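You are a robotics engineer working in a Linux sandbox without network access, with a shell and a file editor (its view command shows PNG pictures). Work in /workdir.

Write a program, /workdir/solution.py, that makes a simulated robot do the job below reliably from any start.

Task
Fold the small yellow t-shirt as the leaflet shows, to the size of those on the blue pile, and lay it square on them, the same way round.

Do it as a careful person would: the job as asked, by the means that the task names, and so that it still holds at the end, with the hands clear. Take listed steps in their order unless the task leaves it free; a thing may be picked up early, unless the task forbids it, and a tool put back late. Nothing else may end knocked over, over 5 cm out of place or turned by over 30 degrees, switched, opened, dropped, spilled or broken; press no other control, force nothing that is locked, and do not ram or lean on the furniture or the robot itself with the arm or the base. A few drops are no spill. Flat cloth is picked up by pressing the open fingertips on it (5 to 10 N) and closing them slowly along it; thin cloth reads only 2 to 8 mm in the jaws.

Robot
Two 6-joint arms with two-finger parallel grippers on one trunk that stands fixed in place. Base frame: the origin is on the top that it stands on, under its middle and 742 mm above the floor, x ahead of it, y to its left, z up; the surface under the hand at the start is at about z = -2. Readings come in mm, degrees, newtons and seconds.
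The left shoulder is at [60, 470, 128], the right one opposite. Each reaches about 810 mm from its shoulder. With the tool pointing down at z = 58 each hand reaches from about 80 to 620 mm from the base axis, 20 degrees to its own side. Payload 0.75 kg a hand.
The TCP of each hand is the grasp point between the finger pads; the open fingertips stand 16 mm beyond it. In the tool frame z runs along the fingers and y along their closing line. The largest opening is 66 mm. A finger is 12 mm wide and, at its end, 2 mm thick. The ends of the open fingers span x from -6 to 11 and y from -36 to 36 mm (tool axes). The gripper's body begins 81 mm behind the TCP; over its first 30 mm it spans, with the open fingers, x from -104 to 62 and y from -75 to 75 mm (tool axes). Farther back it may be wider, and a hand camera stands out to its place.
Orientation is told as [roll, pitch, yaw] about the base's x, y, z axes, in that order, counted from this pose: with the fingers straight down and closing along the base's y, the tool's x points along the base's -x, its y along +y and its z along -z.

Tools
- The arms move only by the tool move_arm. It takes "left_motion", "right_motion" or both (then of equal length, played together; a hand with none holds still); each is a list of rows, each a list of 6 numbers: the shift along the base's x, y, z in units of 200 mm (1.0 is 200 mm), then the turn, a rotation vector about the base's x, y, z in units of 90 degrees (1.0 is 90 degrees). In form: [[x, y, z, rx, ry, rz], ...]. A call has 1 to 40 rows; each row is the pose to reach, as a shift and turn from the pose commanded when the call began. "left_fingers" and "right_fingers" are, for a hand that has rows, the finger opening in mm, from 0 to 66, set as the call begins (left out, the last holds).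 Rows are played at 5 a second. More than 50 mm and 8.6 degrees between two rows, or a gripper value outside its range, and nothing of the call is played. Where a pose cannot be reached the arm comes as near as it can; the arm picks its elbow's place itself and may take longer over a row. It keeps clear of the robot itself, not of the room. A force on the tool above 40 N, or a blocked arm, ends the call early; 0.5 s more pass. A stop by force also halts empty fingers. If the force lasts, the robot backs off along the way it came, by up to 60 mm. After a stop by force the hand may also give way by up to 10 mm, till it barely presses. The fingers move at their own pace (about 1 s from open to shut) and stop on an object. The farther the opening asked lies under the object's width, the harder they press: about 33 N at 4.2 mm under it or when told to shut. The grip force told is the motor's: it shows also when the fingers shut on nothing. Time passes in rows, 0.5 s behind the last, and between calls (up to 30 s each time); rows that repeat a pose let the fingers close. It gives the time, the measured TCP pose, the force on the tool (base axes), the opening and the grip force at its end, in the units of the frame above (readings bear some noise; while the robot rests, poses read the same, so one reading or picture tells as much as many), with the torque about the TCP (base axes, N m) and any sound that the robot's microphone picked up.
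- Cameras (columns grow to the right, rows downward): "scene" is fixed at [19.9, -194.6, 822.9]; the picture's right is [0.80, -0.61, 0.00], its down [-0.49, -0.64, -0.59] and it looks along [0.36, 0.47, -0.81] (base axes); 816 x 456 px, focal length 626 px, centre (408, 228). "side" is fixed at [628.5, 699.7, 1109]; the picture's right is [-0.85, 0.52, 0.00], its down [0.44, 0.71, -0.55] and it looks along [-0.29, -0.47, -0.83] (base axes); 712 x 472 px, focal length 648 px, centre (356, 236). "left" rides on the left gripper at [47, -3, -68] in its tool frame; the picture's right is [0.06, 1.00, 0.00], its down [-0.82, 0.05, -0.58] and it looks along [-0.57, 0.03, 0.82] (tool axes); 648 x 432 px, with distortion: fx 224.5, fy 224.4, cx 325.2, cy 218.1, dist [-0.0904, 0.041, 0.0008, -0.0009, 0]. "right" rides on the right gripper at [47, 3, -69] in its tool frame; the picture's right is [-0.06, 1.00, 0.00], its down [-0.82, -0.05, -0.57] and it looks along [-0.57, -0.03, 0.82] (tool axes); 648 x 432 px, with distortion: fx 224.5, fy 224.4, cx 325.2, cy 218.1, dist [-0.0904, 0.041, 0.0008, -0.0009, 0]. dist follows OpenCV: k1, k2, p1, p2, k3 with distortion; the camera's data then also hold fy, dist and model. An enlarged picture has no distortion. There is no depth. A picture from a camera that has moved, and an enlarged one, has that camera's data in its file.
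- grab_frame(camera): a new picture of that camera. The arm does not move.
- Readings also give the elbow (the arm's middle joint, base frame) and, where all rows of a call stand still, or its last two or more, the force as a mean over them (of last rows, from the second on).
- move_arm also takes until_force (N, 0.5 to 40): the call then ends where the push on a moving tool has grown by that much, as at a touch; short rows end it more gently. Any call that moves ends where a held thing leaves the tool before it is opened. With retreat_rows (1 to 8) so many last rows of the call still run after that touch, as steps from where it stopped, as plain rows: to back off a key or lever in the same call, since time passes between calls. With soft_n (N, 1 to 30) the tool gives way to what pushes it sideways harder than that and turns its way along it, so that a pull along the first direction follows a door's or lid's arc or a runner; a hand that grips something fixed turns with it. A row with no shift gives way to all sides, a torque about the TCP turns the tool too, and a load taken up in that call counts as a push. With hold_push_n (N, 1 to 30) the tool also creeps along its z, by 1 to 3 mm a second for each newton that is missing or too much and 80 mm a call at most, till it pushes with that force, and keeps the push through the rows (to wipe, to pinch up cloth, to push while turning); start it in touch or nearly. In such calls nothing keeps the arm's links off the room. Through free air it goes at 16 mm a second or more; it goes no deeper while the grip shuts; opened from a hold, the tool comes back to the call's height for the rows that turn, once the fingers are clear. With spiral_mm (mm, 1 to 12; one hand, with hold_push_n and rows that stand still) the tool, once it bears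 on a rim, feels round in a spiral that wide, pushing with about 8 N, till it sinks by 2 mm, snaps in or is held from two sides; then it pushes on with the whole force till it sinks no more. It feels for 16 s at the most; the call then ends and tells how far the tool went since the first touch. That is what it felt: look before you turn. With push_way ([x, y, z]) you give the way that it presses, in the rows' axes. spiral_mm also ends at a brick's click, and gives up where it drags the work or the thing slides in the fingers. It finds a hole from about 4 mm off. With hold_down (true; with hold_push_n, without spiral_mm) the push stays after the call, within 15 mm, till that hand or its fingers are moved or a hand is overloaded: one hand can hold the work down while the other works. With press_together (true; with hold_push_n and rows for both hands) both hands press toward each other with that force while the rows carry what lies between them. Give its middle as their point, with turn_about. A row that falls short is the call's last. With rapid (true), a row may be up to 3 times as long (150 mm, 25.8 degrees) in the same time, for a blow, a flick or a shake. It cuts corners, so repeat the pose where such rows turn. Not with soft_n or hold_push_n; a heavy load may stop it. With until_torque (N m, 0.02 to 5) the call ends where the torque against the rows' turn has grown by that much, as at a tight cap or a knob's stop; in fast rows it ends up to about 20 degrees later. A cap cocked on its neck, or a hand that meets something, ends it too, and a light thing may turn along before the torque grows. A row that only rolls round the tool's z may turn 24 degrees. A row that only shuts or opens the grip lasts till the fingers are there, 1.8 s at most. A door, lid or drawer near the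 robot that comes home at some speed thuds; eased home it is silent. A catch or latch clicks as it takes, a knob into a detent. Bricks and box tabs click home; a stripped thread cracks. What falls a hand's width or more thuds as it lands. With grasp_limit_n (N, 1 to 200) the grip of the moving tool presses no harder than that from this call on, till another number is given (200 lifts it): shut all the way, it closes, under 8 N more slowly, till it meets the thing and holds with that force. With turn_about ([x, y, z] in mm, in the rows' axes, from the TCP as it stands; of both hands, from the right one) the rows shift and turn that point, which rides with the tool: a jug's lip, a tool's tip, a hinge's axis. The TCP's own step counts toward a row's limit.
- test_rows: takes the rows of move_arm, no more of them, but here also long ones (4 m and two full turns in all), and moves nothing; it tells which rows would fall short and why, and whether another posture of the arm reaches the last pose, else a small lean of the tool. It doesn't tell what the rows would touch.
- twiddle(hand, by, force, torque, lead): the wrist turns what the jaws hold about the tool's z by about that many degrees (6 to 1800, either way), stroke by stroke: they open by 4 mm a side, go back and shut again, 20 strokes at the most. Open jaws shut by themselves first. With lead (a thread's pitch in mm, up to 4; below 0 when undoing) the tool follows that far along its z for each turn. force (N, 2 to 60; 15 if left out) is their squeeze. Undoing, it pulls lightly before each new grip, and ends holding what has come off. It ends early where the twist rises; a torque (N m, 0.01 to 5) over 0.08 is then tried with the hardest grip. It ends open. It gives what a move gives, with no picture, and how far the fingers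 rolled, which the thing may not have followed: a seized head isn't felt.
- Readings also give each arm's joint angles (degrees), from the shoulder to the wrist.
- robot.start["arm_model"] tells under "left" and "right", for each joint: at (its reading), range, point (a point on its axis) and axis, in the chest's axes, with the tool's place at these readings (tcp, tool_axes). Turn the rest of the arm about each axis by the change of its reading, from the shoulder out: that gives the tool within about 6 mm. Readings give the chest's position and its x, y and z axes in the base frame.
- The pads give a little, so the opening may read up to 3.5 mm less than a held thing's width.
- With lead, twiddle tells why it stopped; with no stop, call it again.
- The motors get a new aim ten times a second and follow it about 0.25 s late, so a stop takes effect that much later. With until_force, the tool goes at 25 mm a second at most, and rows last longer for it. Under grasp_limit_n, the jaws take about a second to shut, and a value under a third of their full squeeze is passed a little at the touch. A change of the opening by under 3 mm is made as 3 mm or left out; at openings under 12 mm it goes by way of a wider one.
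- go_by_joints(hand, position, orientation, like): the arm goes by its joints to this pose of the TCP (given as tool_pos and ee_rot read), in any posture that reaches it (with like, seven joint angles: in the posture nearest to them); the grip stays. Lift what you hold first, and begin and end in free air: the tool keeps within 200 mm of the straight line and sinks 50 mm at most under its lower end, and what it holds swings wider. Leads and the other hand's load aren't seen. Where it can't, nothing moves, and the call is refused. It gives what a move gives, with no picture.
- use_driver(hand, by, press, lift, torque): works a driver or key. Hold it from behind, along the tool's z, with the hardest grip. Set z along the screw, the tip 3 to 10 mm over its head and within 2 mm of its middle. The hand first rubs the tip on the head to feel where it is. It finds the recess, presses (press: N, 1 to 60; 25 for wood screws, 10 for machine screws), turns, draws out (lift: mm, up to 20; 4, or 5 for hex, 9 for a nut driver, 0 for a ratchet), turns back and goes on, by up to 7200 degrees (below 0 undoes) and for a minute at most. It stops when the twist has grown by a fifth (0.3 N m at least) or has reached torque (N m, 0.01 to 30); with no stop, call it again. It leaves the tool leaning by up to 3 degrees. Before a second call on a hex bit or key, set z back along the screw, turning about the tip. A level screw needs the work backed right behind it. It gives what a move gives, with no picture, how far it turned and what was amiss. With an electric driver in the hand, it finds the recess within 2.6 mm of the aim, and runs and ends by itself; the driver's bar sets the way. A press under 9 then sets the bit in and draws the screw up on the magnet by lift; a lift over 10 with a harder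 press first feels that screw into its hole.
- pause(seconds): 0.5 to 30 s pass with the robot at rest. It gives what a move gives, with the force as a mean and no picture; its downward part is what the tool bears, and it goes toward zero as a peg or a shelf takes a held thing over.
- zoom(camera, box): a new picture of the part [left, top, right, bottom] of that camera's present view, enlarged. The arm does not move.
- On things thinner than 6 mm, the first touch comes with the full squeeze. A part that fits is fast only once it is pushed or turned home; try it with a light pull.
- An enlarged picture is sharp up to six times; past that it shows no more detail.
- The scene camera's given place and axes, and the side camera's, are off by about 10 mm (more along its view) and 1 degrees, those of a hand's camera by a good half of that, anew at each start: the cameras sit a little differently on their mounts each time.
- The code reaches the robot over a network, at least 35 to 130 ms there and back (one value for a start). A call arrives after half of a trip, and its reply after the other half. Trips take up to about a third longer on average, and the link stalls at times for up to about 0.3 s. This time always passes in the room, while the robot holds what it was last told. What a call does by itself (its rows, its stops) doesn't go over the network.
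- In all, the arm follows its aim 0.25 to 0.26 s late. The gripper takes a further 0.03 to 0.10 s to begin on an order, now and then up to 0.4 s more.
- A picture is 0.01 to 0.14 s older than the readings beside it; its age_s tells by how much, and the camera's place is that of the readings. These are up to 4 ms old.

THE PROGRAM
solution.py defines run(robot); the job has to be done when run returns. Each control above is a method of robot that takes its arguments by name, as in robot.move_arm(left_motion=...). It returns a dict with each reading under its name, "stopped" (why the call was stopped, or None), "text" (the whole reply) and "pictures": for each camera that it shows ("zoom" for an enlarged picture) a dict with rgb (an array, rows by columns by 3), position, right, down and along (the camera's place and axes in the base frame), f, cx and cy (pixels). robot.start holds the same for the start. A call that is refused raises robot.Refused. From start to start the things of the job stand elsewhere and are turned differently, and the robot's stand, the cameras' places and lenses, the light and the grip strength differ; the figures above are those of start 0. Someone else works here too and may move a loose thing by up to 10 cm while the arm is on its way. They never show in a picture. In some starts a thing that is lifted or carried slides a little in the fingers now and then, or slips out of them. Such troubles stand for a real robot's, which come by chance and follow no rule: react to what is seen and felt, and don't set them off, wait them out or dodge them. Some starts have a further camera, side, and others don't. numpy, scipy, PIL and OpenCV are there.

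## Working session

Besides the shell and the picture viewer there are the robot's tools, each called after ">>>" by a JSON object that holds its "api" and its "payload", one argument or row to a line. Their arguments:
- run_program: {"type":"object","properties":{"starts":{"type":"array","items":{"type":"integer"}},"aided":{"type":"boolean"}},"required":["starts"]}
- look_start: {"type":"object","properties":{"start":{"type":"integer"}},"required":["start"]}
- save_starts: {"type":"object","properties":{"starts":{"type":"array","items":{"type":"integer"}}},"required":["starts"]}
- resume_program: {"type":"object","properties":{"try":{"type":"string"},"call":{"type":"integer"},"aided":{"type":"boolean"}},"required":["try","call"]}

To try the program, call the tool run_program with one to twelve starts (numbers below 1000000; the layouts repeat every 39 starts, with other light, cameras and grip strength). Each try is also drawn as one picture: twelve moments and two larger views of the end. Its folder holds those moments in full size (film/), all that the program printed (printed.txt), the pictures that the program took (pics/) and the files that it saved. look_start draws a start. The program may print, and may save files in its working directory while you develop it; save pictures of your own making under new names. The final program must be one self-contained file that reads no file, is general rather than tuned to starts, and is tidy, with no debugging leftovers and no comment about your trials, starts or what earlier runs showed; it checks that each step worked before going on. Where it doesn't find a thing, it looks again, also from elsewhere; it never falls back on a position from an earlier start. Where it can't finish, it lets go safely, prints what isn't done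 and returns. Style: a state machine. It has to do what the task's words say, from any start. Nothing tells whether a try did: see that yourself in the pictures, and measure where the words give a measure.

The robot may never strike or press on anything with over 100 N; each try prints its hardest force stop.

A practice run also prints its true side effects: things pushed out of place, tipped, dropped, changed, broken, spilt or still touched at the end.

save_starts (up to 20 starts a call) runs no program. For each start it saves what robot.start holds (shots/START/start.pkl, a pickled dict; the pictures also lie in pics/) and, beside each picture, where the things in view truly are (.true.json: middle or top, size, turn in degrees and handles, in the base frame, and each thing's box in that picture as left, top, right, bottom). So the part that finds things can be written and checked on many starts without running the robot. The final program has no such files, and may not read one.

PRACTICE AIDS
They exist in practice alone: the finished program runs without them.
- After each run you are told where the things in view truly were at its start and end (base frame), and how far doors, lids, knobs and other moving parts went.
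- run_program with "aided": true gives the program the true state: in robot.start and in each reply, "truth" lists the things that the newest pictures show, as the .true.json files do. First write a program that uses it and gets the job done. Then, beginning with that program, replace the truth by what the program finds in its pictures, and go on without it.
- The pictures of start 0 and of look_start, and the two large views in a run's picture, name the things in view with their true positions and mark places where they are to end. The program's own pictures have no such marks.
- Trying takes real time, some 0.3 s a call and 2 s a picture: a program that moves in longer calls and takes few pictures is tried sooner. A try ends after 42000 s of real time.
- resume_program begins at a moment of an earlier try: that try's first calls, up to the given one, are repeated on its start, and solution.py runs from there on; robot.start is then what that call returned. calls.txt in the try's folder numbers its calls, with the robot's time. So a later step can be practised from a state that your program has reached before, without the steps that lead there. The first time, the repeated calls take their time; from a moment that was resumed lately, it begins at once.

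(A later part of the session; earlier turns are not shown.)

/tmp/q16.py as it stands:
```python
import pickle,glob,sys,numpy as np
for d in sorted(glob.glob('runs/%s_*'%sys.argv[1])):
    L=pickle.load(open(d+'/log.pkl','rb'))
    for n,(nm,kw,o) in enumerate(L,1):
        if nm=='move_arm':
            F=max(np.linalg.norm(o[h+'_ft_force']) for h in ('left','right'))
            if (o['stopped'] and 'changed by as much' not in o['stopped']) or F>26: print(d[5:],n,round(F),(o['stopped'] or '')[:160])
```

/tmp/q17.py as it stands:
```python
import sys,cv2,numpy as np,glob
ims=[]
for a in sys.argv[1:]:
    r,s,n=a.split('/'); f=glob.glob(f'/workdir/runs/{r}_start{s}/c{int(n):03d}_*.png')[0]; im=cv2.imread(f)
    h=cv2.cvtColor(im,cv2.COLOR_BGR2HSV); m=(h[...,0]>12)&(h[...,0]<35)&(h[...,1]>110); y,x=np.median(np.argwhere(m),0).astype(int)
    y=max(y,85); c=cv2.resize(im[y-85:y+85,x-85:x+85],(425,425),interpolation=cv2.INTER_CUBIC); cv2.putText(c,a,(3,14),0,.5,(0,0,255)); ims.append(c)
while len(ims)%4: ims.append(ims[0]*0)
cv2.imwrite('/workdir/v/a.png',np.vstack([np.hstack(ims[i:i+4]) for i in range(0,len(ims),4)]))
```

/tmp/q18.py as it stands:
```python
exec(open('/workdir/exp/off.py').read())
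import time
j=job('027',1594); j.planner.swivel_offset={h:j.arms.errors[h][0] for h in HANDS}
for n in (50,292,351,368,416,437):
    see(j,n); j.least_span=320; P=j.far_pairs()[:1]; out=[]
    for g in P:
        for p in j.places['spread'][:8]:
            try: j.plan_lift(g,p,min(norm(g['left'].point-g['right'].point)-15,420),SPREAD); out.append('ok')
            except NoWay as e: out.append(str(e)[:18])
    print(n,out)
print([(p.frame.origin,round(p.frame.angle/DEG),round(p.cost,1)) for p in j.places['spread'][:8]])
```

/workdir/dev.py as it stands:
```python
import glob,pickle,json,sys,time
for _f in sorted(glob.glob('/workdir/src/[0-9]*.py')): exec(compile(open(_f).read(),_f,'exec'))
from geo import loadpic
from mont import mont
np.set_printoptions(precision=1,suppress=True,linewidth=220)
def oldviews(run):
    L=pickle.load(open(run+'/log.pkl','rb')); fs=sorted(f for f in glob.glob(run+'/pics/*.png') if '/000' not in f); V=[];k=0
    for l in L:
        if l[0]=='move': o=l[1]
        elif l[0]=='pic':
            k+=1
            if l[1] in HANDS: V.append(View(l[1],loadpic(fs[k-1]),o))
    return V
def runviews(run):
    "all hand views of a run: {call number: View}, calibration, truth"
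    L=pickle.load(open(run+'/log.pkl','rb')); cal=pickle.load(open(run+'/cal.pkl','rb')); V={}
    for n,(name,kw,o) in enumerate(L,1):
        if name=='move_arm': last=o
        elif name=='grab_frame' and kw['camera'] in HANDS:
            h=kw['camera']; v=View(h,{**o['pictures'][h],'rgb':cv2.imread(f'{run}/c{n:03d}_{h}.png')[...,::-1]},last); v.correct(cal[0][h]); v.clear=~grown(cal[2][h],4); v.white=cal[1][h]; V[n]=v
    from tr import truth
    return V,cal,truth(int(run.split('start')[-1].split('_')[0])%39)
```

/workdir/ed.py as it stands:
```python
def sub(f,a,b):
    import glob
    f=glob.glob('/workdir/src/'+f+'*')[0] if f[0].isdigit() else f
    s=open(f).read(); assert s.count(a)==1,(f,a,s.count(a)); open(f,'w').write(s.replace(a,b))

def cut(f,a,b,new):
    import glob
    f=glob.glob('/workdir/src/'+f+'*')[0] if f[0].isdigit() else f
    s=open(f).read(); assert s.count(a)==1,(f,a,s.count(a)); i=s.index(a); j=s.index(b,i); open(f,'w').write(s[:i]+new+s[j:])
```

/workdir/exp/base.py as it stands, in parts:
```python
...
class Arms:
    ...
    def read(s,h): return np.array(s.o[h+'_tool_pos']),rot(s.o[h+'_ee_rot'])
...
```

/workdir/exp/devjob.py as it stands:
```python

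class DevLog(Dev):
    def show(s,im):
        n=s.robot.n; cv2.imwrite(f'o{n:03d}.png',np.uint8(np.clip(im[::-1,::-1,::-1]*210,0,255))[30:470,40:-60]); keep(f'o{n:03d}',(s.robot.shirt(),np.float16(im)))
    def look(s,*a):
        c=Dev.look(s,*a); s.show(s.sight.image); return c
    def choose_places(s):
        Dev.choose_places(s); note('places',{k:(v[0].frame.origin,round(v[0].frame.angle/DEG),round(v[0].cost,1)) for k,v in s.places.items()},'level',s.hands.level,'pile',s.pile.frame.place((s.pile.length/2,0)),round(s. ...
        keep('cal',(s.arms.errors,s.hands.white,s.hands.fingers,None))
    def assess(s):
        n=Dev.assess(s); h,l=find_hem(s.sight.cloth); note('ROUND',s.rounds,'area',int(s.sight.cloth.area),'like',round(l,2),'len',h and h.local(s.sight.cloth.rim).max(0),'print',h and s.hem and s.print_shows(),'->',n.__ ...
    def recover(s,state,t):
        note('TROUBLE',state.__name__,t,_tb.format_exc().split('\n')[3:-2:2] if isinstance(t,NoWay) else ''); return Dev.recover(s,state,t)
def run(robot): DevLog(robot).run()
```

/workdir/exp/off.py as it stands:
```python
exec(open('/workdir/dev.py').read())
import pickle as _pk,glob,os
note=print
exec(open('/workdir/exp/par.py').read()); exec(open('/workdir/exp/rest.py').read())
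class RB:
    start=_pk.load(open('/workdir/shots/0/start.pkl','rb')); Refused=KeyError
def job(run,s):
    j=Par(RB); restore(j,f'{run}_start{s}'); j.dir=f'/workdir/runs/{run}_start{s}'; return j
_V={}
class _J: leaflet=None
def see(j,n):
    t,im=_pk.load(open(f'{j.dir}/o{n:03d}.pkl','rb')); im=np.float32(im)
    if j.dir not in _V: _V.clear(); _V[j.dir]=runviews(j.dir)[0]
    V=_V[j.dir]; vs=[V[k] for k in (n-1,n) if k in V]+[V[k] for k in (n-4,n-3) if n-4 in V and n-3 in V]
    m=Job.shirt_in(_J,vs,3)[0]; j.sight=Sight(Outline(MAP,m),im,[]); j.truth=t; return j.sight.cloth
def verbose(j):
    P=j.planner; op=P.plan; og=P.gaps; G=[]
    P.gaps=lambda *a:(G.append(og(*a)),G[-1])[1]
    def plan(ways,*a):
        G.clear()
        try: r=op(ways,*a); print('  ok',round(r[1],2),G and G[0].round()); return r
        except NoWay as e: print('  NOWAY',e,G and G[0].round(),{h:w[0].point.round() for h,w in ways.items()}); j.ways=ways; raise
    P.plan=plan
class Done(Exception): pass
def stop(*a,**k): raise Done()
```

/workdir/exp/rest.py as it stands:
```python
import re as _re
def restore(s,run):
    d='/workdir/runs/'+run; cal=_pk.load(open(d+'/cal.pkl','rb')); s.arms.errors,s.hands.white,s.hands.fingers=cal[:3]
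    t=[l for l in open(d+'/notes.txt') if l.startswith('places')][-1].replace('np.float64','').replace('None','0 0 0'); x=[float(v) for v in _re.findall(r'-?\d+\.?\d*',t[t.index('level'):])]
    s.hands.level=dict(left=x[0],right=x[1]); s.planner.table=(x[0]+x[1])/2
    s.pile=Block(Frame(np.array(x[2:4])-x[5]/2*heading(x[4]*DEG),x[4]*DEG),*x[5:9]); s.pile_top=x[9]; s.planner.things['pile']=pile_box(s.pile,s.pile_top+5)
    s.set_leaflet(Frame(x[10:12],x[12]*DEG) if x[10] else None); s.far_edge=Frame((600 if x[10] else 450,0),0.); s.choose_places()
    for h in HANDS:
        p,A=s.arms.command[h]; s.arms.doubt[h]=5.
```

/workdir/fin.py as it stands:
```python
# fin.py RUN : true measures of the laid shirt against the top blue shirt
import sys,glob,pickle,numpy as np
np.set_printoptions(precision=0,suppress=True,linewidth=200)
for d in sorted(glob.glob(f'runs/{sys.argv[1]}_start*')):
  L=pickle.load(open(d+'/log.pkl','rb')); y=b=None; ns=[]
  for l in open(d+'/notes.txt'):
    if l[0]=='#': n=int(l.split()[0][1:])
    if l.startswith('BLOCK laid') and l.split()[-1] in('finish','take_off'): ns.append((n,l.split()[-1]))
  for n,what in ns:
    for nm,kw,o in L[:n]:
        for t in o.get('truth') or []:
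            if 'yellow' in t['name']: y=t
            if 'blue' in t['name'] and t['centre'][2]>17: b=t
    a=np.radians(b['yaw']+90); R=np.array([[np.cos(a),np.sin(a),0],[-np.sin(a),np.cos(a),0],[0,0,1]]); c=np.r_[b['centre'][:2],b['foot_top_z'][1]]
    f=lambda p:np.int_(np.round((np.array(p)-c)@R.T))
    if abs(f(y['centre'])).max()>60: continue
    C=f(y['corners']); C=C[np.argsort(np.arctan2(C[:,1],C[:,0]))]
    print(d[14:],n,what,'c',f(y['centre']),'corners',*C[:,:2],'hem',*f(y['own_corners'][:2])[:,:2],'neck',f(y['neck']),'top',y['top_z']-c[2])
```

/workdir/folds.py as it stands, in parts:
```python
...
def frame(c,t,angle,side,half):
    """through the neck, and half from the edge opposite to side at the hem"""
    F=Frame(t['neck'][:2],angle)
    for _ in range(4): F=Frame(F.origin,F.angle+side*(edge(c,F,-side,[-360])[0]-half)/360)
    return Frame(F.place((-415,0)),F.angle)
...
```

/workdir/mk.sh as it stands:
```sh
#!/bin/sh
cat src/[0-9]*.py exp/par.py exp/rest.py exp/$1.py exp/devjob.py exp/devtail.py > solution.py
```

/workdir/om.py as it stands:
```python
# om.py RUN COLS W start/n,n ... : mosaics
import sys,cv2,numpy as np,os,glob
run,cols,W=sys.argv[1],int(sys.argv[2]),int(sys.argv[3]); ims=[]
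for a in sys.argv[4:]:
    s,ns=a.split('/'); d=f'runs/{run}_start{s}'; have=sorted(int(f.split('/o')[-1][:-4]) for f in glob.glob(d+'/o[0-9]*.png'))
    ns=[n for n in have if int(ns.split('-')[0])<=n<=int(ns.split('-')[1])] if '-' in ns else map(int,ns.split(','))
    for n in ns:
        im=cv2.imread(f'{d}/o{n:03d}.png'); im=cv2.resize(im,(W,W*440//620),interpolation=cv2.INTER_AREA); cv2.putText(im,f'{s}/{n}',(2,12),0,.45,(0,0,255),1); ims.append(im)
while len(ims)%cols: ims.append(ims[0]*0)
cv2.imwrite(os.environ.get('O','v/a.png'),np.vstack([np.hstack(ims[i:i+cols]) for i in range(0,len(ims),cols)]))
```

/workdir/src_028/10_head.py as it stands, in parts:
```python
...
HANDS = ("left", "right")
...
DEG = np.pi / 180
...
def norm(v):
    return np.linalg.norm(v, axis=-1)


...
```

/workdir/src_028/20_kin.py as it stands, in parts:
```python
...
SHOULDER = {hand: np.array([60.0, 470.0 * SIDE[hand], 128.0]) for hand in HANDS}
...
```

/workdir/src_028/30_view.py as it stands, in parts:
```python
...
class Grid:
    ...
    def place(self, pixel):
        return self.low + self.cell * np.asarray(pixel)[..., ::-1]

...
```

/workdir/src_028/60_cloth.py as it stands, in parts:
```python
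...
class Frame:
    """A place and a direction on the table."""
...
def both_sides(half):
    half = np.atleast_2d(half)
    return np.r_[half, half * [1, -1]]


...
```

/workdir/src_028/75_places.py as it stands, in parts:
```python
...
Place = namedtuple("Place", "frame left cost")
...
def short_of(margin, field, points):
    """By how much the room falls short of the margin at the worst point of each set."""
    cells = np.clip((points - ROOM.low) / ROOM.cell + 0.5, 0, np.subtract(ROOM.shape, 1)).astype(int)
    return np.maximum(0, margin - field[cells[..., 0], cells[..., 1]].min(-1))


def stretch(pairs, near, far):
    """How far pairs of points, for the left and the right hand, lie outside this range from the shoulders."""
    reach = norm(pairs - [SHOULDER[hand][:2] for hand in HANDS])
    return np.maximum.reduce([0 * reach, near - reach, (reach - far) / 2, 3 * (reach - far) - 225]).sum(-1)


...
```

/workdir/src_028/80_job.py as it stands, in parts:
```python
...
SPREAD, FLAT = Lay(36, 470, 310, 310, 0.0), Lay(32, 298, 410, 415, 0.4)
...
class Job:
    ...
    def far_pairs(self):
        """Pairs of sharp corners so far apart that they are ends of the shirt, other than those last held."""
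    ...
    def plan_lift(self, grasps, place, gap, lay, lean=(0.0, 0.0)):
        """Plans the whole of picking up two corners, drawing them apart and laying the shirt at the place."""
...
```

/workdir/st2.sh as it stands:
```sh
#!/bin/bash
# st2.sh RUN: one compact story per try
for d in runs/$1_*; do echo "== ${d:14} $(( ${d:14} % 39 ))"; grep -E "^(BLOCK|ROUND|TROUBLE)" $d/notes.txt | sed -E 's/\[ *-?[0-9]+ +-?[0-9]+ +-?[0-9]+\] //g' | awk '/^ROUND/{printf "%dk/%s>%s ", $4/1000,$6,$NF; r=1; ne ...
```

```bash
cd /workdir && cat > /tmp/q19.py <<'E'
exec(open('/workdir/exp/off.py').read())
j=job('027',1594); j.planner.swivel_offset={h:j.arms.errors[h][0] for h in HANDS}
see(j,292); j.least_span=320; g=j.far_pairs()[0]; print(j.far_edge.origin)
for a in map(int,sys.argv[1:]):
  for x in (370,390,410):
    out=[]
    for y in (-200,-180,-160,-140,-120,-100):
        p=Place(Frame((x,y),a*DEG),-1,0); r=norm(p.frame.place([(u,235) for u in range(130,340,20)])-SHOULDER['right'][:2])
        try: j.plan_lift(g,p,420,SPREAD); o='ok'
        except NoWay as e: o='--'
        out.append('%s(%d,%d)'%(o,r.min(),r[4]))
    print(a,x,*out,flush=True)
E
(OMP_NUM_THREADS=1 python3 /tmp/q19.py 155 160 165 > /tmp/a1 &  OMP_NUM_THREADS=1 python3 /tmp/q19.py 170 180 190 > /tmp/a2; wait); cat /tmp/a1 /tmp/a2
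```

```text
[450.   0.]
155 370 --(140,147) ok(159,167) ok(176,186) ok(195,206) ok(213,226) ok(231,246)
155 390 ok(149,151) ok(167,170) ok(185,190) ok(203,209) ok(221,229) ok(239,249)
155 410 ok(157,157) ok(175,176) ok(193,195) ok(212,214) ok(230,233) ok(248,253)
160 370 --(125,125) ok(143,144) ok(162,164) ok(181,183) ok(199,203) ok(218,223)
160 390 --(131,131) ok(150,150) ok(169,169) ok(188,188) ok(206,207) ok(225,227)
160 410 ok(138,140) ok(157,158) ok(176,176) ok(194,194) ok(213,213) ok(232,232)
165 370 --(106,107) --(125,126) ok(144,144) ok(164,164) ok(183,183) ok(202,202)
165 390 --(111,117) ok(130,134) ok(150,152) ok(169,170) ok(188,189) ok(207,208)
165 410 ok(116,130) ok(135,145) ok(155,162) ok(174,179) ok(193,197) ok(213,215)
[450.   0.]
170 370 --(85,97) --(104,113) ok(124,130) ok(143,148) ok(163,167) ok(183,185)
170 390 --(88,111) ok(107,125) ok(127,141) ok(147,158) ok(167,175) ok(186,193)
170 410 --(92,126) ok(111,139) ok(131,153) ok(150,169) ok(170,185) ok(190,202)
180 370 --(35,105) --(55,114) --(75,124) --(95,137) ok(115,152) ok(135,168)
180 390 --(35,124) --(55,132) --(75,141) --(95,153) ok(115,166) ok(135,180)
180 410 --(40,144) --(58,150) --(77,158) --(97,169) --(116,181) ok(136,194)
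190 370 --(31,144) --(25,145) --(33,150) --(48,156) --(66,165) --(85,176)
190 390 --(49,164) --(45,165) --(50,169) --(61,175) --(76,183) --(93,193)
190 410 --(68,184) --(65,185) --(69,188) --(77,194) --(89,201) --(104,210)
```

```bash
cd /workdir && python3 /tmp/q10.py > /tmp/before.txt; PYTHONPATH=. python3 - <<'E'
from ed import sub,cut
sub('75','''                total = (cost + 0.5''','''                passed = [origins[:, None] + turned.place(both_sides(point)[::left]) for point in np.linspace(held, track[0], 7)]
                total = (cost + 0.5''')
sub('75','''                         + (short_of(70, self.edge, origins[:, None]) / 6) ** 2
''','''                         + (short_of(65, self.edge, origins[:, None]) / 6) ** 2
                         + (stretch(np.array(passed), 160, np.inf).max(0) / 6) ** 2
''')
E
./mk.sh e15; python3 /tmp/q10.py > /tmp/after.txt; diff /tmp/before.txt /tmp/after.txt; python3 /tmp/q18.py
```

```text
10c10
< 9 [ 360. -172.] 165 6.4 pile room 67.0
---
> 9 [ 372. -172.] 160 17.9 pile room 81.0
17c17
< 16 [ 360. -148.] 165 1.4 pile room 105.0
---
> 16 [ 360. -160.] 160 1.7 pile room 130.0
29c29
< 29 [ 360. -160.] 165 3.3 pile room 92.0
---
> 29 [ 384. -136.] 170 7.2 pile room 93.0
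34c34
< 34 [ 372. -220.] 160 11.6 pile room 19.0
---
> 34 [ 324. -124.] 225 26.0 pile room 10.0
50 ['ok', 'ok', 'ok', 'ok', 'ok', 'ok', 'ok', 'ok']
292 ['ok', 'ok', 'ok', 'ok', 'ok', 'ok', 'ok', 'ok']
351 ['ok', 'ok', 'ok', 'ok', 'ok', 'ok', 'ok', 'ok']
368 ['ok', 'ok', 'ok', 'ok', 'ok', 'ok', 'ok', 'ok']
416 ['ok', 'ok', 'ok', 'ok', 'ok', 'ok', 'ok', 'ok']
437 ['ok', 'ok', 'ok', 'ok', 'ok', 'ok', 'ok', 'ok']
[(array([ 324., -124.]), 225, np.float64(26.0)), (array([ 336., -136.]), 220, np.float64(26.8)), (array([ 372., -172.]), 210, np.float64(27.0)), (array([ 348., -160.]), 215, np.float64(27.9)), (array([ 384., -184.]), 205, np.float64(28.1)), (array([ 372., -184.]), 160, np.float64(30.9)), (array([ 396., -160.]), 165, np.float64(32.9)), (array([ 396., -220.]), 200, np.float64(37.2))]
```

View /workdir/v/a.png

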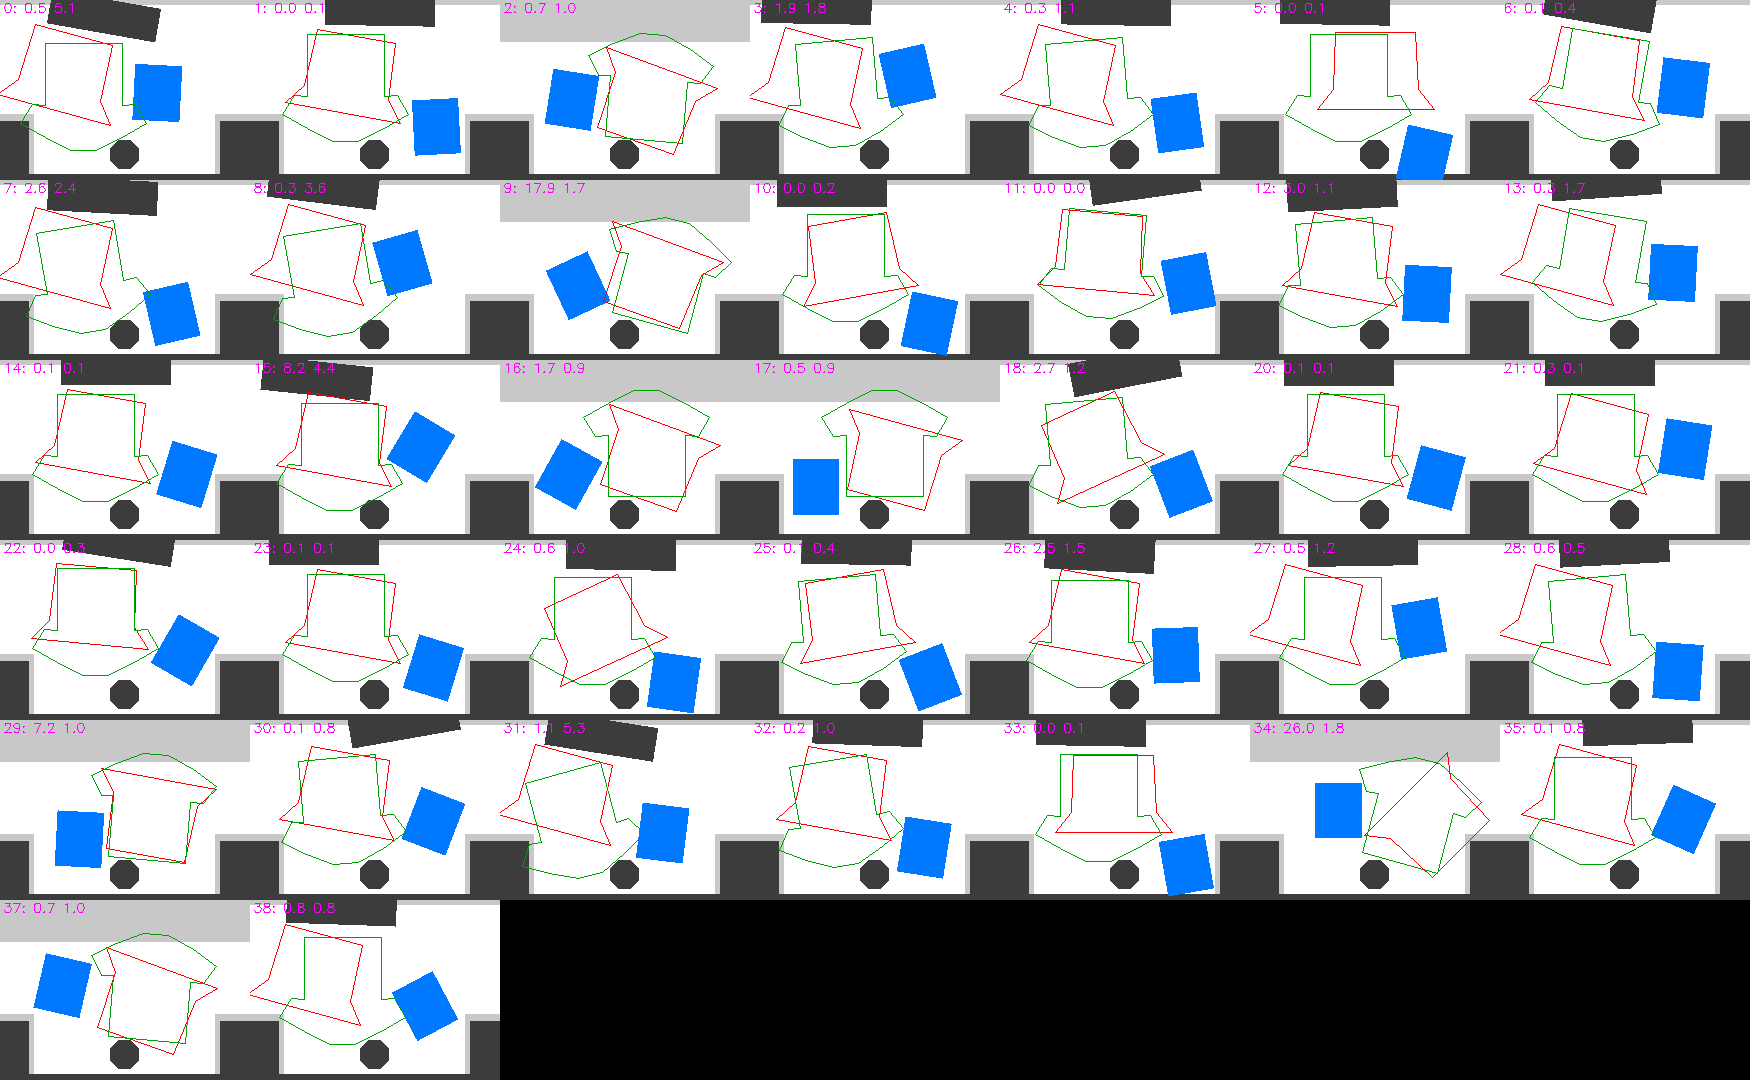

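```bash
cd /workdir && PYTHONPATH=. python3 - <<'E'
from ed import sub,cut
sub('75','160, np.inf).max(0) / 6)','145, np.inf).max(0) / 5)')
E
./mk.sh e15; python3 /tmp/q10.py 2 9 16 17 29 34 37; python3 /tmp/q18.py
```

```text
2 [ 348. -148.] 160 0.7 pile room 34.0
9 [ 360. -160.] 165 12.6 pile room 56.0
16 [ 360. -148.] 165 1.4 pile room 105.0
17 [ 360. -124.] 165 0.5 pile room 118.0
29 [ 360. -160.] 165 3.6 pile room 92.0
34 [ 372. -184.] 160 21.2 pile room 6.0
37 [ 348. -148.] 160 0.7 pile room 31.0
50 ['ok', 'ok', 'no room for the ha', 'ok', 'ok', 'ok', 'ok', 'ok']
292 ['ok', 'ok', 'no room for the ha', 'ok', 'ok', 'ok', 'ok', 'ok']
351 ['ok', 'ok', 'no room for the ha', 'ok', 'ok', 'ok', 'ok', 'ok']
368 ['ok', 'ok', 'no room for the ha', 'ok', 'ok', 'ok', 'ok', 'ok']
416 ['ok', 'ok', 'no room for the ha', 'ok', 'ok', 'ok', 'ok', 'ok']
437 ['ok', 'ok', 'no room for the ha', 'ok', 'ok', 'ok', 'ok', 'ok']
[(array([ 372., -184.]), 160, np.float64(21.2)), (array([ 384., -172.]), 165, np.float64(22.2)), (array([ 372., -208.]), 155, np.float64(25.7)), (array([ 324., -124.]), 225, np.float64(26.0)), (array([ 336., -136.]), 220, np.float64(26.8)), (array([ 372., -172.]), 210, np.float64(27.0)), (array([ 348., -160.]), 215, np.float64(27.9)), (array([ 384., -172.]), 205, np.float64(28.0))]
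```

```bash
cd /workdir && rm -rf src_028 && cp -r src src_028 && ./mk.sh e15 && python3 -c "import ast;ast.parse(open('solution.py').read())" && df -h /workdir | tail -1
```

```text
/dev/vda        252G   23G   59G  28% /
```

>>> {"api": "run_program", "payload": {
  "starts": [1599,1604,1614,1615,1618,1620,1627,1630,1632,1633,1634,1635],
  "aided": true
}}

```text
start 1599: the program ran to its end; ended at 863 s after 567 calls; force stops 0; side effects: none; picture: runs/028_start1599/film.png
truly, at the start (base frame, mm): small yellow t-shirt middle [314.0, 142.0, 20.0], its own corners (two of the hem, then the upper outer ends) [[269.0, 108.0, 1.0], [317.0, 148.0, 0.0], [359.0, 88.0, -1.0], [247.0, 245.0, -1.0]], the middle of its top edge [351.0, 186.0, 0.0], 22% lying open; folded blue t-shirt middle [251.0, -131.0, 29.0], turned -92.0 degrees; leaflet middle [580.0, 76.0, 131.0], turned -99.0 degrees; folded blue t-shirt middle [249.0, -141.0, 8.0], turned -95.0 degrees
truly, at the end (base frame, mm): small yellow t-shirt middle [239.0, 160.0, 3.0], its own corners (two of the hem, then the upper outer ends) [[446.0, 312.0, -1.0], [452.0, 7.0, 7.0], [116.0, -52.0, 5.0], [122.0, 333.0, -1.0]], the middle of its top edge [46.0, 168.0, 0.0], 90% lying open; folded blue t-shirt middle [251.0, -131.0, 29.0], turned -92.0 degrees; folded blue t-shirt middle [249.0, -141.0, 8.0], turned -95.0 degrees
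fold_side: stopped in row 1 (right hand): the held thing left the tool; the commanded pose 
lay_by_hem: stopped in row 4 (right hand): the held thing left the tool; the commanded pose 
Not done: the shirt is not spread out

start 1604: the program ran to its end; ended at 343 s after 226 calls; force stops 0; side effects: none; picture: runs/028_start1604/film.png
truly, at the start (base frame, mm): small yellow t-shirt middle [162.0, 88.0, 19.0], its own corners (two of the hem, then the upper outer ends) [[106.0, 91.0, 0.0], [168.0, 91.0, -1.0], [162.0, 18.0, -2.0], [176.0, 210.0, -1.0]], the middle of its top edge [219.0, 98.0, -1.0], 22% lying open; leaflet middle [495.0, 136.0, 130.0], turned -103.0 degrees; folded blue t-shirt middle [-6.0, -202.0, 28.0], turned -102.0 degrees; folded blue t-shirt middle [-10.0, -217.0, 7.0], turned -105.0 degrees
truly, at the end (base frame, mm): small yellow t-shirt middle [-20.0, -196.0, 54.0], its own corners (two of the hem, then the upper outer ends) [[85.0, -188.0, 47.0], [59.0, -237.0, 49.0], [-42.0, -207.0, 51.0], [55.0, -175.0, 49.0]], the middle of its top edge [72.0, -238.0, 44.0], 24% lying open; leaflet middle [500.0, 133.0, 130.0], turned -103.0 degrees; folded blue t-shirt middle [-6.0, -202.0, 28.0], turned -103.0 degrees
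The shirt lies folded on the pile.

start 1614: the program ran to its end; ended at 1052 s after 724 calls; force stops 0; side effects: none; picture: runs/028_start1614/film.png
truly, at the start (base frame, mm): small yellow t-shirt middle [247.0, 179.0, 18.0], its own corners (two of the hem, then the upper outer ends) [[199.0, 151.0, -1.0], [250.0, 186.0, -2.0], [286.0, 121.0, -3.0], [191.0, 289.0, -2.0]], the middle of its top edge [289.0, 219.0, -2.0], 22% lying open; leaflet middle [535.0, 255.0, 129.0], turned -90.0 degrees; folded blue t-shirt middle [268.0, -182.0, 27.0], turned -120.0 degrees; folded blue t-shirt middle [261.0, -184.0, 6.0], turned -123.0 degrees
truly, at the end (base frame, mm): small yellow t-shirt middle [259.0, 314.0, 12.0], its own corners (two of the hem, then the upper outer ends) [[235.0, 227.0, 1.0], [136.0, 117.0, 1.0], [253.0, 228.0, 5.0], [296.0, 460.0, -3.0]], the middle of its top edge [384.0, 389.0, -2.0], 35% lying open; folded blue t-shirt middle [268.0, -182.0, 27.0], turned -120.0 degrees; folded blue t-shirt middle [261.0, -184.0, 6.0], turned -123.0 degrees; leaflet middle [534.0, 260.0, 129.0], turned -89.0 degrees
spread_by_sleeves: stopped in row 5 (right hand): the held thing left the tool; the commanded pose 
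Not done: the shirt is not folded neatly

start 1615: the program ran to its end; ended at 338 s after 236 calls; force stops 0; side effects: none; picture: runs/028_start1615/film.png
truly, at the start (base frame, mm): small yellow t-shirt middle [138.0, -112.0, 13.0], its own corners (two of the hem, then the upper outer ends) [[192.0, -101.0, -6.0], [132.0, -117.0, -7.0], [120.0, -44.0, -8.0], [154.0, -234.0, -7.0]], the middle of its top edge [85.0, -136.0, -7.0], 22% lying open; folded blue t-shirt middle [154.0, 226.0, 22.0], turned 62.0 degrees; folded blue t-shirt middle [160.0, 227.0, 1.0], turned 60.0 degrees
truly, at the end (base frame, mm): small yellow t-shirt middle [170.0, 222.0, 46.0], its own corners (two of the hem, then the upper outer ends) [[47.0, 219.0, 35.0], [88.0, 285.0, 47.0], [130.0, 205.0, 49.0], [182.0, 273.0, 43.0]], the middle of its top edge [71.0, 253.0, 48.0], 27% lying open; folded blue t-shirt middle [154.0, 226.0, 22.0], turned 62.0 degrees; folded blue t-shirt middle [160.0, 227.0, 1.0], turned 60.0 degrees
The shirt lies folded on the pile.

start 1618: the program ran to its end; ended at 545 s after 361 calls; force stops 0; side effects: none; picture: runs/028_start1618/film.png
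truly, at the start (base frame, mm): small yellow t-shirt middle [188.0, 23.0, 20.0], its own corners (two of the hem, then the upper outer ends) [[147.0, -14.0, 1.0], [190.0, 30.0, 0.0], [238.0, -26.0, -1.0], [112.0, 120.0, 0.0]], the middle of its top edge [221.0, 71.0, 0.0], 22% lying open; folded blue t-shirt middle [240.0, -256.0, 29.0], turned -93.0 degrees; folded blue t-shirt middle [242.0, -263.0, 8.0], turned -95.0 degrees; leaflet middle [582.0, -81.0, 131.0], turned -90.0 degrees
truly, at the end (base frame, mm): small yellow t-shirt middle [238.0, -266.0, 54.0], its own corners (two of the hem, then the upper outer ends) [[326.0, -254.0, 53.0], [324.0, -290.0, 55.0], [295.0, -309.0, 49.0], [313.0, -225.0, 55.0]], the middle of its top edge [295.0, -297.0, 79.0], 24% lying open; folded blue t-shirt middle [243.0, -262.0, 29.0], turned -96.0 degrees; folded blue t-shirt middle [240.0, -270.0, 8.0], turned -98.0 degrees
The shirt lies folded on the pile.

start 1620: the program ran to its end; ended at 898 s after 596 calls; force stops 0; side effects: none; picture: runs/028_start1620/film.png
truly, at the start (base frame, mm): small yellow t-shirt middle [275.0, 84.0, 13.0], its own corners (two of the hem, then the upper outer ends) [[224.0, 62.0, -6.0], [279.0, 90.0, -8.0], [307.0, 22.0, -8.0], [233.0, 200.0, -8.0]], the middle of its top edge [322.0, 118.0, -7.0], 22% lying open; leaflet middle [556.0, 101.0, 123.0], turned -86.0 degrees; folded blue t-shirt middle [263.0, -245.0, 22.0], turned -99.0 degrees; folded blue t-shirt middle [260.0, -257.0, 1.0], turned -102.0 degrees
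truly, at the end (base frame, mm): small yellow t-shirt middle [133.0, -110.0, 7.0], its own corners (two of the hem, then the upper outer ends) [[240.0, 25.0, -8.0], [164.0, 10.0, -8.0], [211.0, -95.0, -1.0], [157.0, -176.0, 22.0]], the middle of its top edge [117.0, -279.0, 1.0], 35% lying open; folded blue t-shirt middle [264.0, -247.0, 22.0], turned -101.0 degrees; folded blue t-shirt middle [260.0, -257.0, 1.0], turned -104.0 degrees
spread_by_sleeves: the right hand holds nothing
Not done: the shirt is not folded neatly

start 1627: the program ran to its end; ended at 653 s after 470 calls; force stops 0; side effects: none; picture: runs/028_start1627/film.png
truly, at the start (base frame, mm): small yellow t-shirt middle [281.0, 108.0, 17.0], its own corners (two of the hem, then the upper outer ends) [[226.0, 102.0, -2.0], [287.0, 112.0, -3.0], [293.0, 39.0, -4.0], [275.0, 231.0, -3.0]], the middle of its top edge [335.0, 127.0, -3.0], 22% lying open; leaflet middle [572.0, 37.0, 128.0], turned -102.0 degrees; folded blue t-shirt middle [92.0, -214.0, 26.0], turned -94.0 degrees; folded blue t-shirt middle [90.0, -224.0, 5.0], turned -96.0 degrees
truly, at the end (base frame, mm): small yellow t-shirt middle [85.0, -207.0, 51.0], its own corners (two of the hem, then the upper outer ends) [[185.0, -194.0, 46.0], [152.0, -282.0, 50.0], [131.0, -255.0, 49.0], [134.0, -126.0, 49.0]], the middle of its top edge [189.0, -220.0, 40.0], 25% lying open; folded blue t-shirt middle [99.0, -214.0, 26.0], turned -95.0 degrees; folded blue t-shirt middle [96.0, -225.0, 5.0], turned -97.0 degrees
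The shirt lies folded on the pile.

start 1630: the program ran to its end; ended at 372 s after 269 calls; force stops 1, the hardest at 43 N; side effects: none; picture: runs/028_start1630/film.png
truly, at the start (base frame, mm): small yellow t-shirt middle [190.0, 87.0, 19.0], its own corners (two of the hem, then the upper outer ends) [[142.0, 60.0, 0.0], [194.0, 93.0, -2.0], [228.0, 28.0, -2.0], [137.0, 198.0, -2.0]], the middle of its top edge [233.0, 126.0, -1.0], 22% lying open; folded blue t-shirt middle [171.0, -151.0, 28.0], turned -96.0 degrees; folded blue t-shirt middle [169.0, -165.0, 7.0], turned -98.0 degrees; leaflet middle [574.0, 99.0, 129.0], turned -97.0 degrees
truly, at the end (base frame, mm): small yellow t-shirt middle [162.0, -147.0, 52.0], its own corners (two of the hem, then the upper outer ends) [[268.0, -131.0, 48.0], [261.0, -177.0, 47.0], [189.0, -115.0, 55.0], [159.0, -128.0, 54.0]], the middle of its top edge [261.0, -145.0, 46.0], 26% lying open; folded blue t-shirt middle [171.0, -151.0, 28.0], turned -96.0 degrees; folded blue t-shirt middle [169.0, -165.0, 7.0], turned -98.0 degrees
The shirt lies folded on the pile.

start 1632: the program ran to its end; ended at 335 s after 227 calls; force stops 0; side effects: none; picture: runs/028_start1632/film.png
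truly, at the start (base frame, mm): small yellow t-shirt middle [248.0, -10.0, 21.0], its own corners (two of the hem, then the upper outer ends) [[193.0, -22.0, 2.0], [253.0, -6.0, 1.0], [267.0, -78.0, 0.0], [229.0, 111.0, 1.0]], the middle of its top edge [300.0, 14.0, 1.0], 22% lying open; leaflet middle [500.0, 145.0, 132.0], turned -84.0 degrees; folded blue t-shirt middle [45.0, -247.0, 30.0], turned -80.0 degrees; folded blue t-shirt middle [47.0, -249.0, 9.0], turned -83.0 degrees
truly, at the end (base frame, mm): small yellow t-shirt middle [39.0, -249.0, 53.0], its own corners (two of the hem, then the upper outer ends) [[120.0, -164.0, 53.0], [148.0, -262.0, 49.0], [53.0, -218.0, 65.0], [61.0, -218.0, 51.0]], the middle of its top edge [131.0, -224.0, 48.0], 26% lying open; folded blue t-shirt middle [46.0, -248.0, 30.0], turned -80.0 degrees; leaflet middle [503.0, 142.0, 132.0], turned -82.0 degrees; folded blue t-shirt middle [48.0, -250.0, 9.0], turned -82.0 degrees
The shirt lies folded on the pile.

start 1633: the program ran to its end; ended at 981 s after 631 calls; force stops 0; side effects: none; picture: runs/028_start1633/film.png
truly, at the start (base frame, mm): small yellow t-shirt middle [185.0, -98.0, 22.0], its own corners (two of the hem, then the upper outer ends) [[226.0, -62.0, 3.0], [182.0, -105.0, 1.0], [135.0, -48.0, 1.0], [259.0, -196.0, 1.0]], the middle of its top edge [151.0, -145.0, 2.0], 22% lying open; folded blue t-shirt middle [255.0, 143.0, 31.0], turned 92.0 degrees; folded blue t-shirt middle [256.0, 155.0, 10.0], turned 89.0 degrees
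truly, at the end (base frame, mm): small yellow t-shirt middle [297.0, -327.0, 16.0], its own corners (two of the hem, then the upper outer ends) [[176.0, -252.0, 1.0], [193.0, -169.0, 34.0], [294.0, -272.0, 44.0], [229.0, -327.0, 12.0]], the middle of its top edge [381.0, -499.0, 43.0], 31% lying open; folded blue t-shirt middle [255.0, 143.0, 31.0], turned 92.0 degrees; folded blue t-shirt middle [256.0, 155.0, 10.0], turned 89.0 degrees
Not done: the shirt is not folded neatly

start 1634: the program ran to its end; ended at 346 s after 250 calls; force stops 0; side effects: none; picture: runs/028_start1634/film.png
truly, at the start (base frame, mm): small yellow t-shirt middle [245.0, 14.0, 16.0], its own corners (two of the hem, then the upper outer ends) [[191.0, 3.0, -3.0], [251.0, 19.0, -4.0], [263.0, -54.0, -5.0], [230.0, 136.0, -4.0]], the middle of its top edge [298.0, 37.0, -4.0], 22% lying open; folded blue t-shirt middle [222.0, -237.0, 25.0], turned -114.0 degrees; folded blue t-shirt middle [216.0, -242.0, 4.0], turned -116.0 degrees; leaflet middle [569.0, -35.0, 127.0], turned -80.0 degrees
truly, at the end (base frame, mm): small yellow t-shirt middle [220.0, -234.0, 48.0], its own corners (two of the hem, then the upper outer ends) [[331.0, -233.0, 46.0], [289.0, -282.0, 45.0], [246.0, -277.0, 45.0], [274.0, -202.0, 44.0]], the middle of its top edge [304.0, -277.0, 42.0], 25% lying open; folded blue t-shirt middle [222.0, -237.0, 25.0], turned -114.0 degrees; folded blue t-shirt middle [216.0, -242.0, 4.0], turned -116.0 degrees
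The shirt lies folded on the pile.

start 1635: the program ran to its end; ended at 334 s after 231 calls; force stops 0; side effects: none; picture: runs/028_start1635/film.png
truly, at the start (base frame, mm): small yellow t-shirt middle [295.0, 64.0, 17.0], its own corners (two of the hem, then the upper outer ends) [[240.0, 65.0, -2.0], [301.0, 67.0, -3.0], [298.0, -6.0, -4.0], [306.0, 186.0, -3.0]], the middle of its top edge [352.0, 75.0, -3.0], 22% lying open; folded blue t-shirt middle [197.0, -262.0, 26.0], turned -93.0 degrees; folded blue t-shirt middle [195.0, -272.0, 5.0], turned -96.0 degrees; leaflet middle [585.0, 33.0, 128.0], turned -111.0 degrees
truly, at the end (base frame, mm): small yellow t-shirt middle [187.0, -268.0, 50.0], its own corners (two of the hem, then the upper outer ends) [[277.0, -216.0, 49.0], [276.0, -299.0, 47.0], [219.0, -255.0, 55.0], [227.0, -239.0, 47.0]], the middle of its top edge [285.0, -257.0, 38.0], 26% lying open; folded blue t-shirt middle [197.0, -262.0, 26.0], turned -93.0 degrees; folded blue t-shirt middle [195.0, -272.0, 5.0], turned -96.0 degrees
The shirt lies folded on the pile.
```

```bash
cd /workdir; ./st2.sh 028 | cut -c1-700; python3 fin.py 028; python3 /tmp/q16.py 028 | cut -c1-150
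```

```text
== 1599 0
30k/0.0>rope 65k/0.0>ends 96k/0.33>ends 105k/0.93>hem 132k/0.98>fold_side 
   TROUBLE fold_side stopped in row 1 (right hand): the held thing left the tool; the commanded pose is now the measured one 
64k/0.12>ends 91k/0.77>hem 62k/0.48>ends 89k/0.46>ends 63k/0.69>hem 
   TROUBLE hem stopped in row 4 (right hand): the held thing left the tool; the commanded pose is now the measured one 
52k/0.0>rope 63k/0.66>ends 63k/0.56>hem 51k/0.82>rope 47k/0.52>rope 59k/0.43>ends 75k/0.63>hem 110k/0.7>ends 111k/0.92>turn_over 58k/0.0>ends 109k/0.94>hem 134k/0.94>assess 139k/0.93>fold_side 
   packet [323 158] 175.5 [230 192   3   9] assess
43k/0.95>rope 51k/0.0>ends 89k/0.76>hem 128k/0.97>sleeves 108k/0.99>hem 132k/0.97>finish 
== 1604 5
30k/0.0>rope 53k/0.0>ends 107k/0.99>hem 137k/0.96>fold_side 
   packet [336 -12] 175.3 [234 172   3   3] carry_to_pile
   laid [15 -3] 3.4 [207 180   2   4] collar -8 [55] uncurl
   laid [16 -4] 2.6 [205 179   2   3] collar -6 [54] square_up
   laid [0 0] -1.3 [211 176   5   8] collar -4 [49] finish
== 1614 15
30k/0.0>rope 65k/0.8>ends 99k/0.98>hem 140k/0.97>fold_side 
   packet [330 151] 175.9 [241 185   2   7] carry_to_pile
   laid [ -4 -15] 5.6 [201 186   2   3] collar -4 [66] uncurl
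   laid [ -3 -10] 3.8 [214 186   1   4] collar -18 [58] square_up
   laid [-5 -4] 1.8 [217 185   1   5] collar -26 [54] take_off
47k/0.66>rope 67k/0.01>ends 92k/0.39>ends 87k/0.19>ends 57k/0.49>rope 63k/0.35>ends 93k/0.01>ends 104k/0.94>hem 135k/0.93>turn_over 59k/0.0>ends 118k/0.85>hem 129k/0.91>sleeves 
   TROUBLE sleeves stopped in row 5 (right hand): the held thing left the tool; the commanded pose is now the measured one 
53k/0.16>rope 65k/0.12>ends 81k/0.51>ends 59k/0.6>hem 122k/0.93>turn_over 59k/0.18>ends 85k/0.59>ends 102k/0.98>hem 136k/0.98>fold_side 
   packet [338 145] 171.5 [243 177   6   5] carry_to_pile
   laid [  7 -10] 4.9 [205 174   1  18] collar -8 [84] uncurl
   laid [10 -9] 3.9 [205 173   1  15] collar 32 [71] take_off
46k/0.0>finish 
== 1615 16
28k/0.0>rope 59k/0.0>ends 96k/0.39>ends 103k/0.94>hem 135k/0.95>assess 141k/0.96>fold_side 
   packet [202 -27] -22.2 [225 180   4   4] carry_to_pile
   laid [ -2 -14] 5.5 [217 192   2   4] collar 14 [50] uncurl
   laid [  0 -11] 3.9 [213 193   2   5] collar 10 [45] square_up
   laid [ 0 -3] 1.8 [213 189   2   4] collar 4 [43] finish
== 1618 19
30k/0.0>rope 60k/0.0>ends 100k/0.89>hem 143k/0.91>fold_side 
   packet [326 136] 169.5 [238 166   3   6] carry_to_pile
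   laid [ 0 -5] -1.3 [204 165   1   2] collar 6 [65] uncurl
   laid [-1 -4] -2.6 [211 163   1   2] collar -8 [50] square_up
   laid [ 0 -5] -2.5 [211 164   2   5] collar -10 [49] square_up
   laid [-1 -3] -3.5 [212 164   2   6] collar -10 [48] take_off
52k/0.0>ends 87k/0.79>hem 131k/0.95>sleeves 100k/0.98>hem 138k/0.97>fold_side 
   packet [331 123] 161.6 [238 177   2   4] carry_to_pile
   laid [6 0] -0.2 [199 178   2   3] collar -40 [66] uncurl
   laid [4 1] -1.7 [219 178   2   3] collar -10 [55] finish
== 1620 21
29k/0.0>rope 52k/0.0>ends 101k/0.98>hem 137k/0.98>fold_side 
   packet [334 104] 175.7 [232 165   2   5] carry_to_pile
   laid [  3 -10] 7.3 [217 166   4  10] collar 6 [51] uncurl
   laid [ 1 -8] 4.8 [224 166   2   8] collar 6 [46] square_up
   laid [-1 -4] 4.2 [222 167   2  11] collar -2 [46] square_up
   laid [ 3 -2] 3.8 [214 167   4   7] collar -4 [46] take_off
42k/0.0>rope 44k/0.0>ends 75k/0.77>hem 56k/0.88>ends 88k/0.42>ends 99k/0.99>hem 135k/0.97>turn_over 55k/0.0>ends 86k/0.15>ends 84k/0.73>hem 120k/0.93>sleeves 
   TROUBLE sleeves the right hand holds nothing 
59k/0.57>ends 90k/0.98>hem 134k/0.96>fold_side 
   packet [330 111] 171.3 [228 162   2   3] carry_to_pile
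   laid [-3 36] -12.3 [226 155   5  28] collar 42 [71] uncurl
   laid [ 0 39] -15.2 [230 152   6  26] collar 26 [71] take_off
42k/0.0>finish 
== 1627 28
29k/0.0>rope 77k/0.0>ends 93k/0.37>ends 110k/0.96>hem 140k/0.96>fold_side 
   packet [331 105] 170.1 [241 173   1   4] carry_to_pile
   laid [15  3] 1.5 [192 184   3   3] collar 6 [56] uncurl
   laid [15  1] 1.6 [193 183   3   3] collar -2 [55] take_off
53k/0.0>ends 85k/0.72>ends 59k/0.6>hem 133k/0.97>sleeves 90k/0.99>hem 137k/0.97>fold_side 
   packet [326 116] 165.3 [236 178   7   3] carry_to_pile
   laid [10 -8] 5.3 [206 189   3   9] collar -6 [52] uncurl
   laid [  9 -11] 4.9 [206 188   2   8] collar 0 [49] square_up
   laid [4 6] -1.5 [212 180   4   6] collar 0 [47] finish
== 1630 31
29k/0.0>rope 70k/0.0>ends 94k/0.5>ends 105k/1.0>hem 133k/0.91>fold_side 
   packet [314 146] -178.4 [225 178   4   3] carry_to_pile
   laid [ 7 -7] 3.9 [204 190   2   4] collar 20 [46] uncurl
   laid [ 8 -9] 4.6 [204 191   2   5] collar 18 [47] square_up
   laid [ 1 -1] 1.2 [210 186   2   8] collar 4 [47] finish
== 1632 33
29k/0.0>rope 70k/0.21>ends 94k/0.95>hem 138k/0.97>fold_side 
   packet [324 114] 176.6 [226 175   4   6] carry_to_pile
   laid [ 2 -5] 1.3 [208 184   1   5] collar 14 [46] uncurl
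   laid [ 3 -6] 1.3 [207 185   2   6] collar 12 [43] finish
== 1633 34
30k/0.0>rope 56k/0.0>ends 108k/0.98>hem 134k/0.96>fold_side 
   packet [169 -81] -9.1 [239 184  11   9] carry_to_pile
   laid [ 7 84] -28.6 [257 163  16  44] collar 12 [62] take_off
37k/0.0>rope 57k/0.0>ends 95k/0.31>ends 92k/0.92>hem 137k/0.89>turn_over 55k/0.0>ends 92k/0.52>ends 79k/0.82>hem 116k/0.88>sleeves 106k/0.98>hem 133k/0.95>fold_side 
   packet [222 -93] -1.5 [209 181   3   4] assess
36k/0.0>rope 55k/0.09>ends 84k/0.84>hem 127k/0.9>sleeves 89k/0.96>hem 135k/0.94>fold_side 
   packet [185 -57] -14.7 [237 176   2  10] carry_to_pile
   laid [ 14 112] -41.7 [269 155  16  39] collar 18 [65] take_off
42k/0.34>finish 
== 1634 35
29k/0.0>rope 52k/0.0>ends 104k/0.99>hem 139k/0.98>fold_side 
   packet [317 121] 175.8 [229 173   3   2] carry_to_pile
   laid [  8 -10] 6.4 [206 179   2   3] collar -2 [44] uncurl
   laid [  9 -11] 6.2 [213 182   2   5] collar -6 [40] square_up
   laid [ 3 -5] 3.9 [212 177   4   7] collar -6 [41] square_up
   laid [ 3 -3] 3.3 [208 175   5   8] collar -8 [44] finish
== 1635 36
30k/0.0>rope 50k/0.0>ends 98k/1.0>hem 142k/0.99>fold_side 
   packet [335 -37] 171.6 [241 181   4   4] carry_to_pile
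   laid [  0 -19] 6.9 [219 186   1   3] collar -2 [51] uncurl
   laid [ -1 -16] 5.0 [217 186   1   3] collar 2 [48] square_up
   laid [ 0 -6] 1.5 [213 184   3   8] collar 4 [47] finish
1604 200 finish c [-15   3  15] corners [-114  -71] [ 73 -87] [87 83] [-100   84] hem [86 34] [ 71 -19] neck [ 84 -18   5] top 40.0
1614 216 take_off c [-16  -6  13] corners [-112  -98] [ 96 -88] [60 95] [-121   65] hem [72 52] [ 72 -35] neck [ 55 -29  34] top 45.0
1614 686 take_off c [ 3 -3 15] corners [-93 -92] [ 85 -79] [93 81] [-85  75] hem [96 29] [ 74 -61] neck [ 55 -13  28] top 62.0
1615 235 finish c [-16  -4  13] corners [-109  -95] [102 -70] [70 95] [-109   84] hem [91 56] [ 86 -21] neck [86 15 15] top 34.0
1618 190 take_off c [-15  -9  14] corners [-111  -79] [ 82 -93] [78 72] [-115   64] hem [85 30] [ 53 -62] neck [ 87 -19   7] top 40.0
1618 360 finish c [-5 -5 14] corners [-98 -95] [ 98 -89] [78 86] [-97  76] hem [82 17] [ 83 -19] neck [ 55 -29  39] top 47.0
1620 221 take_off c [-7  2 14] corners [-111  -74] [ 79 -82] [85 95] [-95  82] hem [90 33] [ 80 -29] neck [94  7  7] top 38.0
1620 558 take_off c [-18  17  26] corners [-89 -48] [ 84 -86] [88 57] [-90  96] hem [81 14] [ 3 74] neck [ 86 -21  11] top 63.0
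1627 224 take_off c [-6  5 16] corners [-96 -81] [ 87 -78] [90 87] [-86  92] hem [81 46] [65 -8] neck [74 10  6] top 48.0
1627 444 finish c [-15   6  14] corners [-109  -69] [ 79 -79] [82 91] [-107   95] hem [84 27] [ 59 -63] neck [90  2  3] top 40.0
1630 268 finish c [-9  3 14] corners [-104  -81] [103 -86] [99 87] [-107   82] hem [94 30] [ 92 -16] neck [89 15  8] top 41.0
1632 201 finish c [-7  0 12] corners [-100  -92] [ 98 -91] [97 88] [-106   82] hem [87 70] [ 98 -31] neck [88  9  7] top 35.0
1633 174 take_off c [-17  34  16] corners [ 92 -87] [89 65] [-29 163] [-119   19] hem [ 67 108] [  6 106] neck [59  0 32] top 57.0
1633 618 take_off c [-20  36  15] corners [ 83 -88] [ 93 -79] [-51 178] [-117   46] hem [79 64] [-71 175] neck [45 -8 40] top 60.0
1634 224 finish c [-3  2 12] corners [-102  -75] [100 -79] [ 92 101] [-100   80] hem [98 48] [ 80 -14] neck [91 -3  6] top 36.0
1635 205 finish c [-10  -7  13] corners [-99 -94] [100 -78] [79 95] [-115   66] hem [77 50] [ 81 -33] neck [88 10  1] top 39.0
028_start1599 113 4 stopped in row 1 (right hand): the held thing left the tool; the commanded pose is now the measured one
028_start1599 207 2 stopped in row 4 (right hand): the held thing left the tool; the commanded pose is now the measured one
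028_start1614 428 3 stopped in row 5 (right hand): the held thing left the tool; the commanded pose is now the measured one
028_start1630 82 18 stopped in row 1 (left hand): the force on the tool passed its limit at 43 N (the readings are from after the stop); the commanded
028_start1632 184 28 
028_start1634 175 29 
```

```bash
cd /workdir && sed -i 's/y=max(y,85); c=cv2.resize(im\[y-85:y+85,x-85:x+85\]/y=max(y,95); x+=8; c=cv2.resize(im[y-95:y+95,x-95:x+95]/' /tmp/q17.py && python3 /tmp/q17.py 028/1604/200 028/1615/235 028/1618/360 028/1627/444 028/1630/268 028/1632/201 028/1634/224 028/1635/205 028/1614/216 028/1618/190 028/1620/221 028/1627/224; cp v/a.png v/b.png; python3 om.py 028 5 340 $(for s in 1633 1620 1614 1627 1618; do echo -n "$s/"; awk '/^#[0-9]+ pic/{n=substr($1,2)} /^BLOCK packet/{printf "%s%s",c,n;c=","} END{printf " "}' runs/028_start$s/notes.txt; done)
```

```text
(no output)
```

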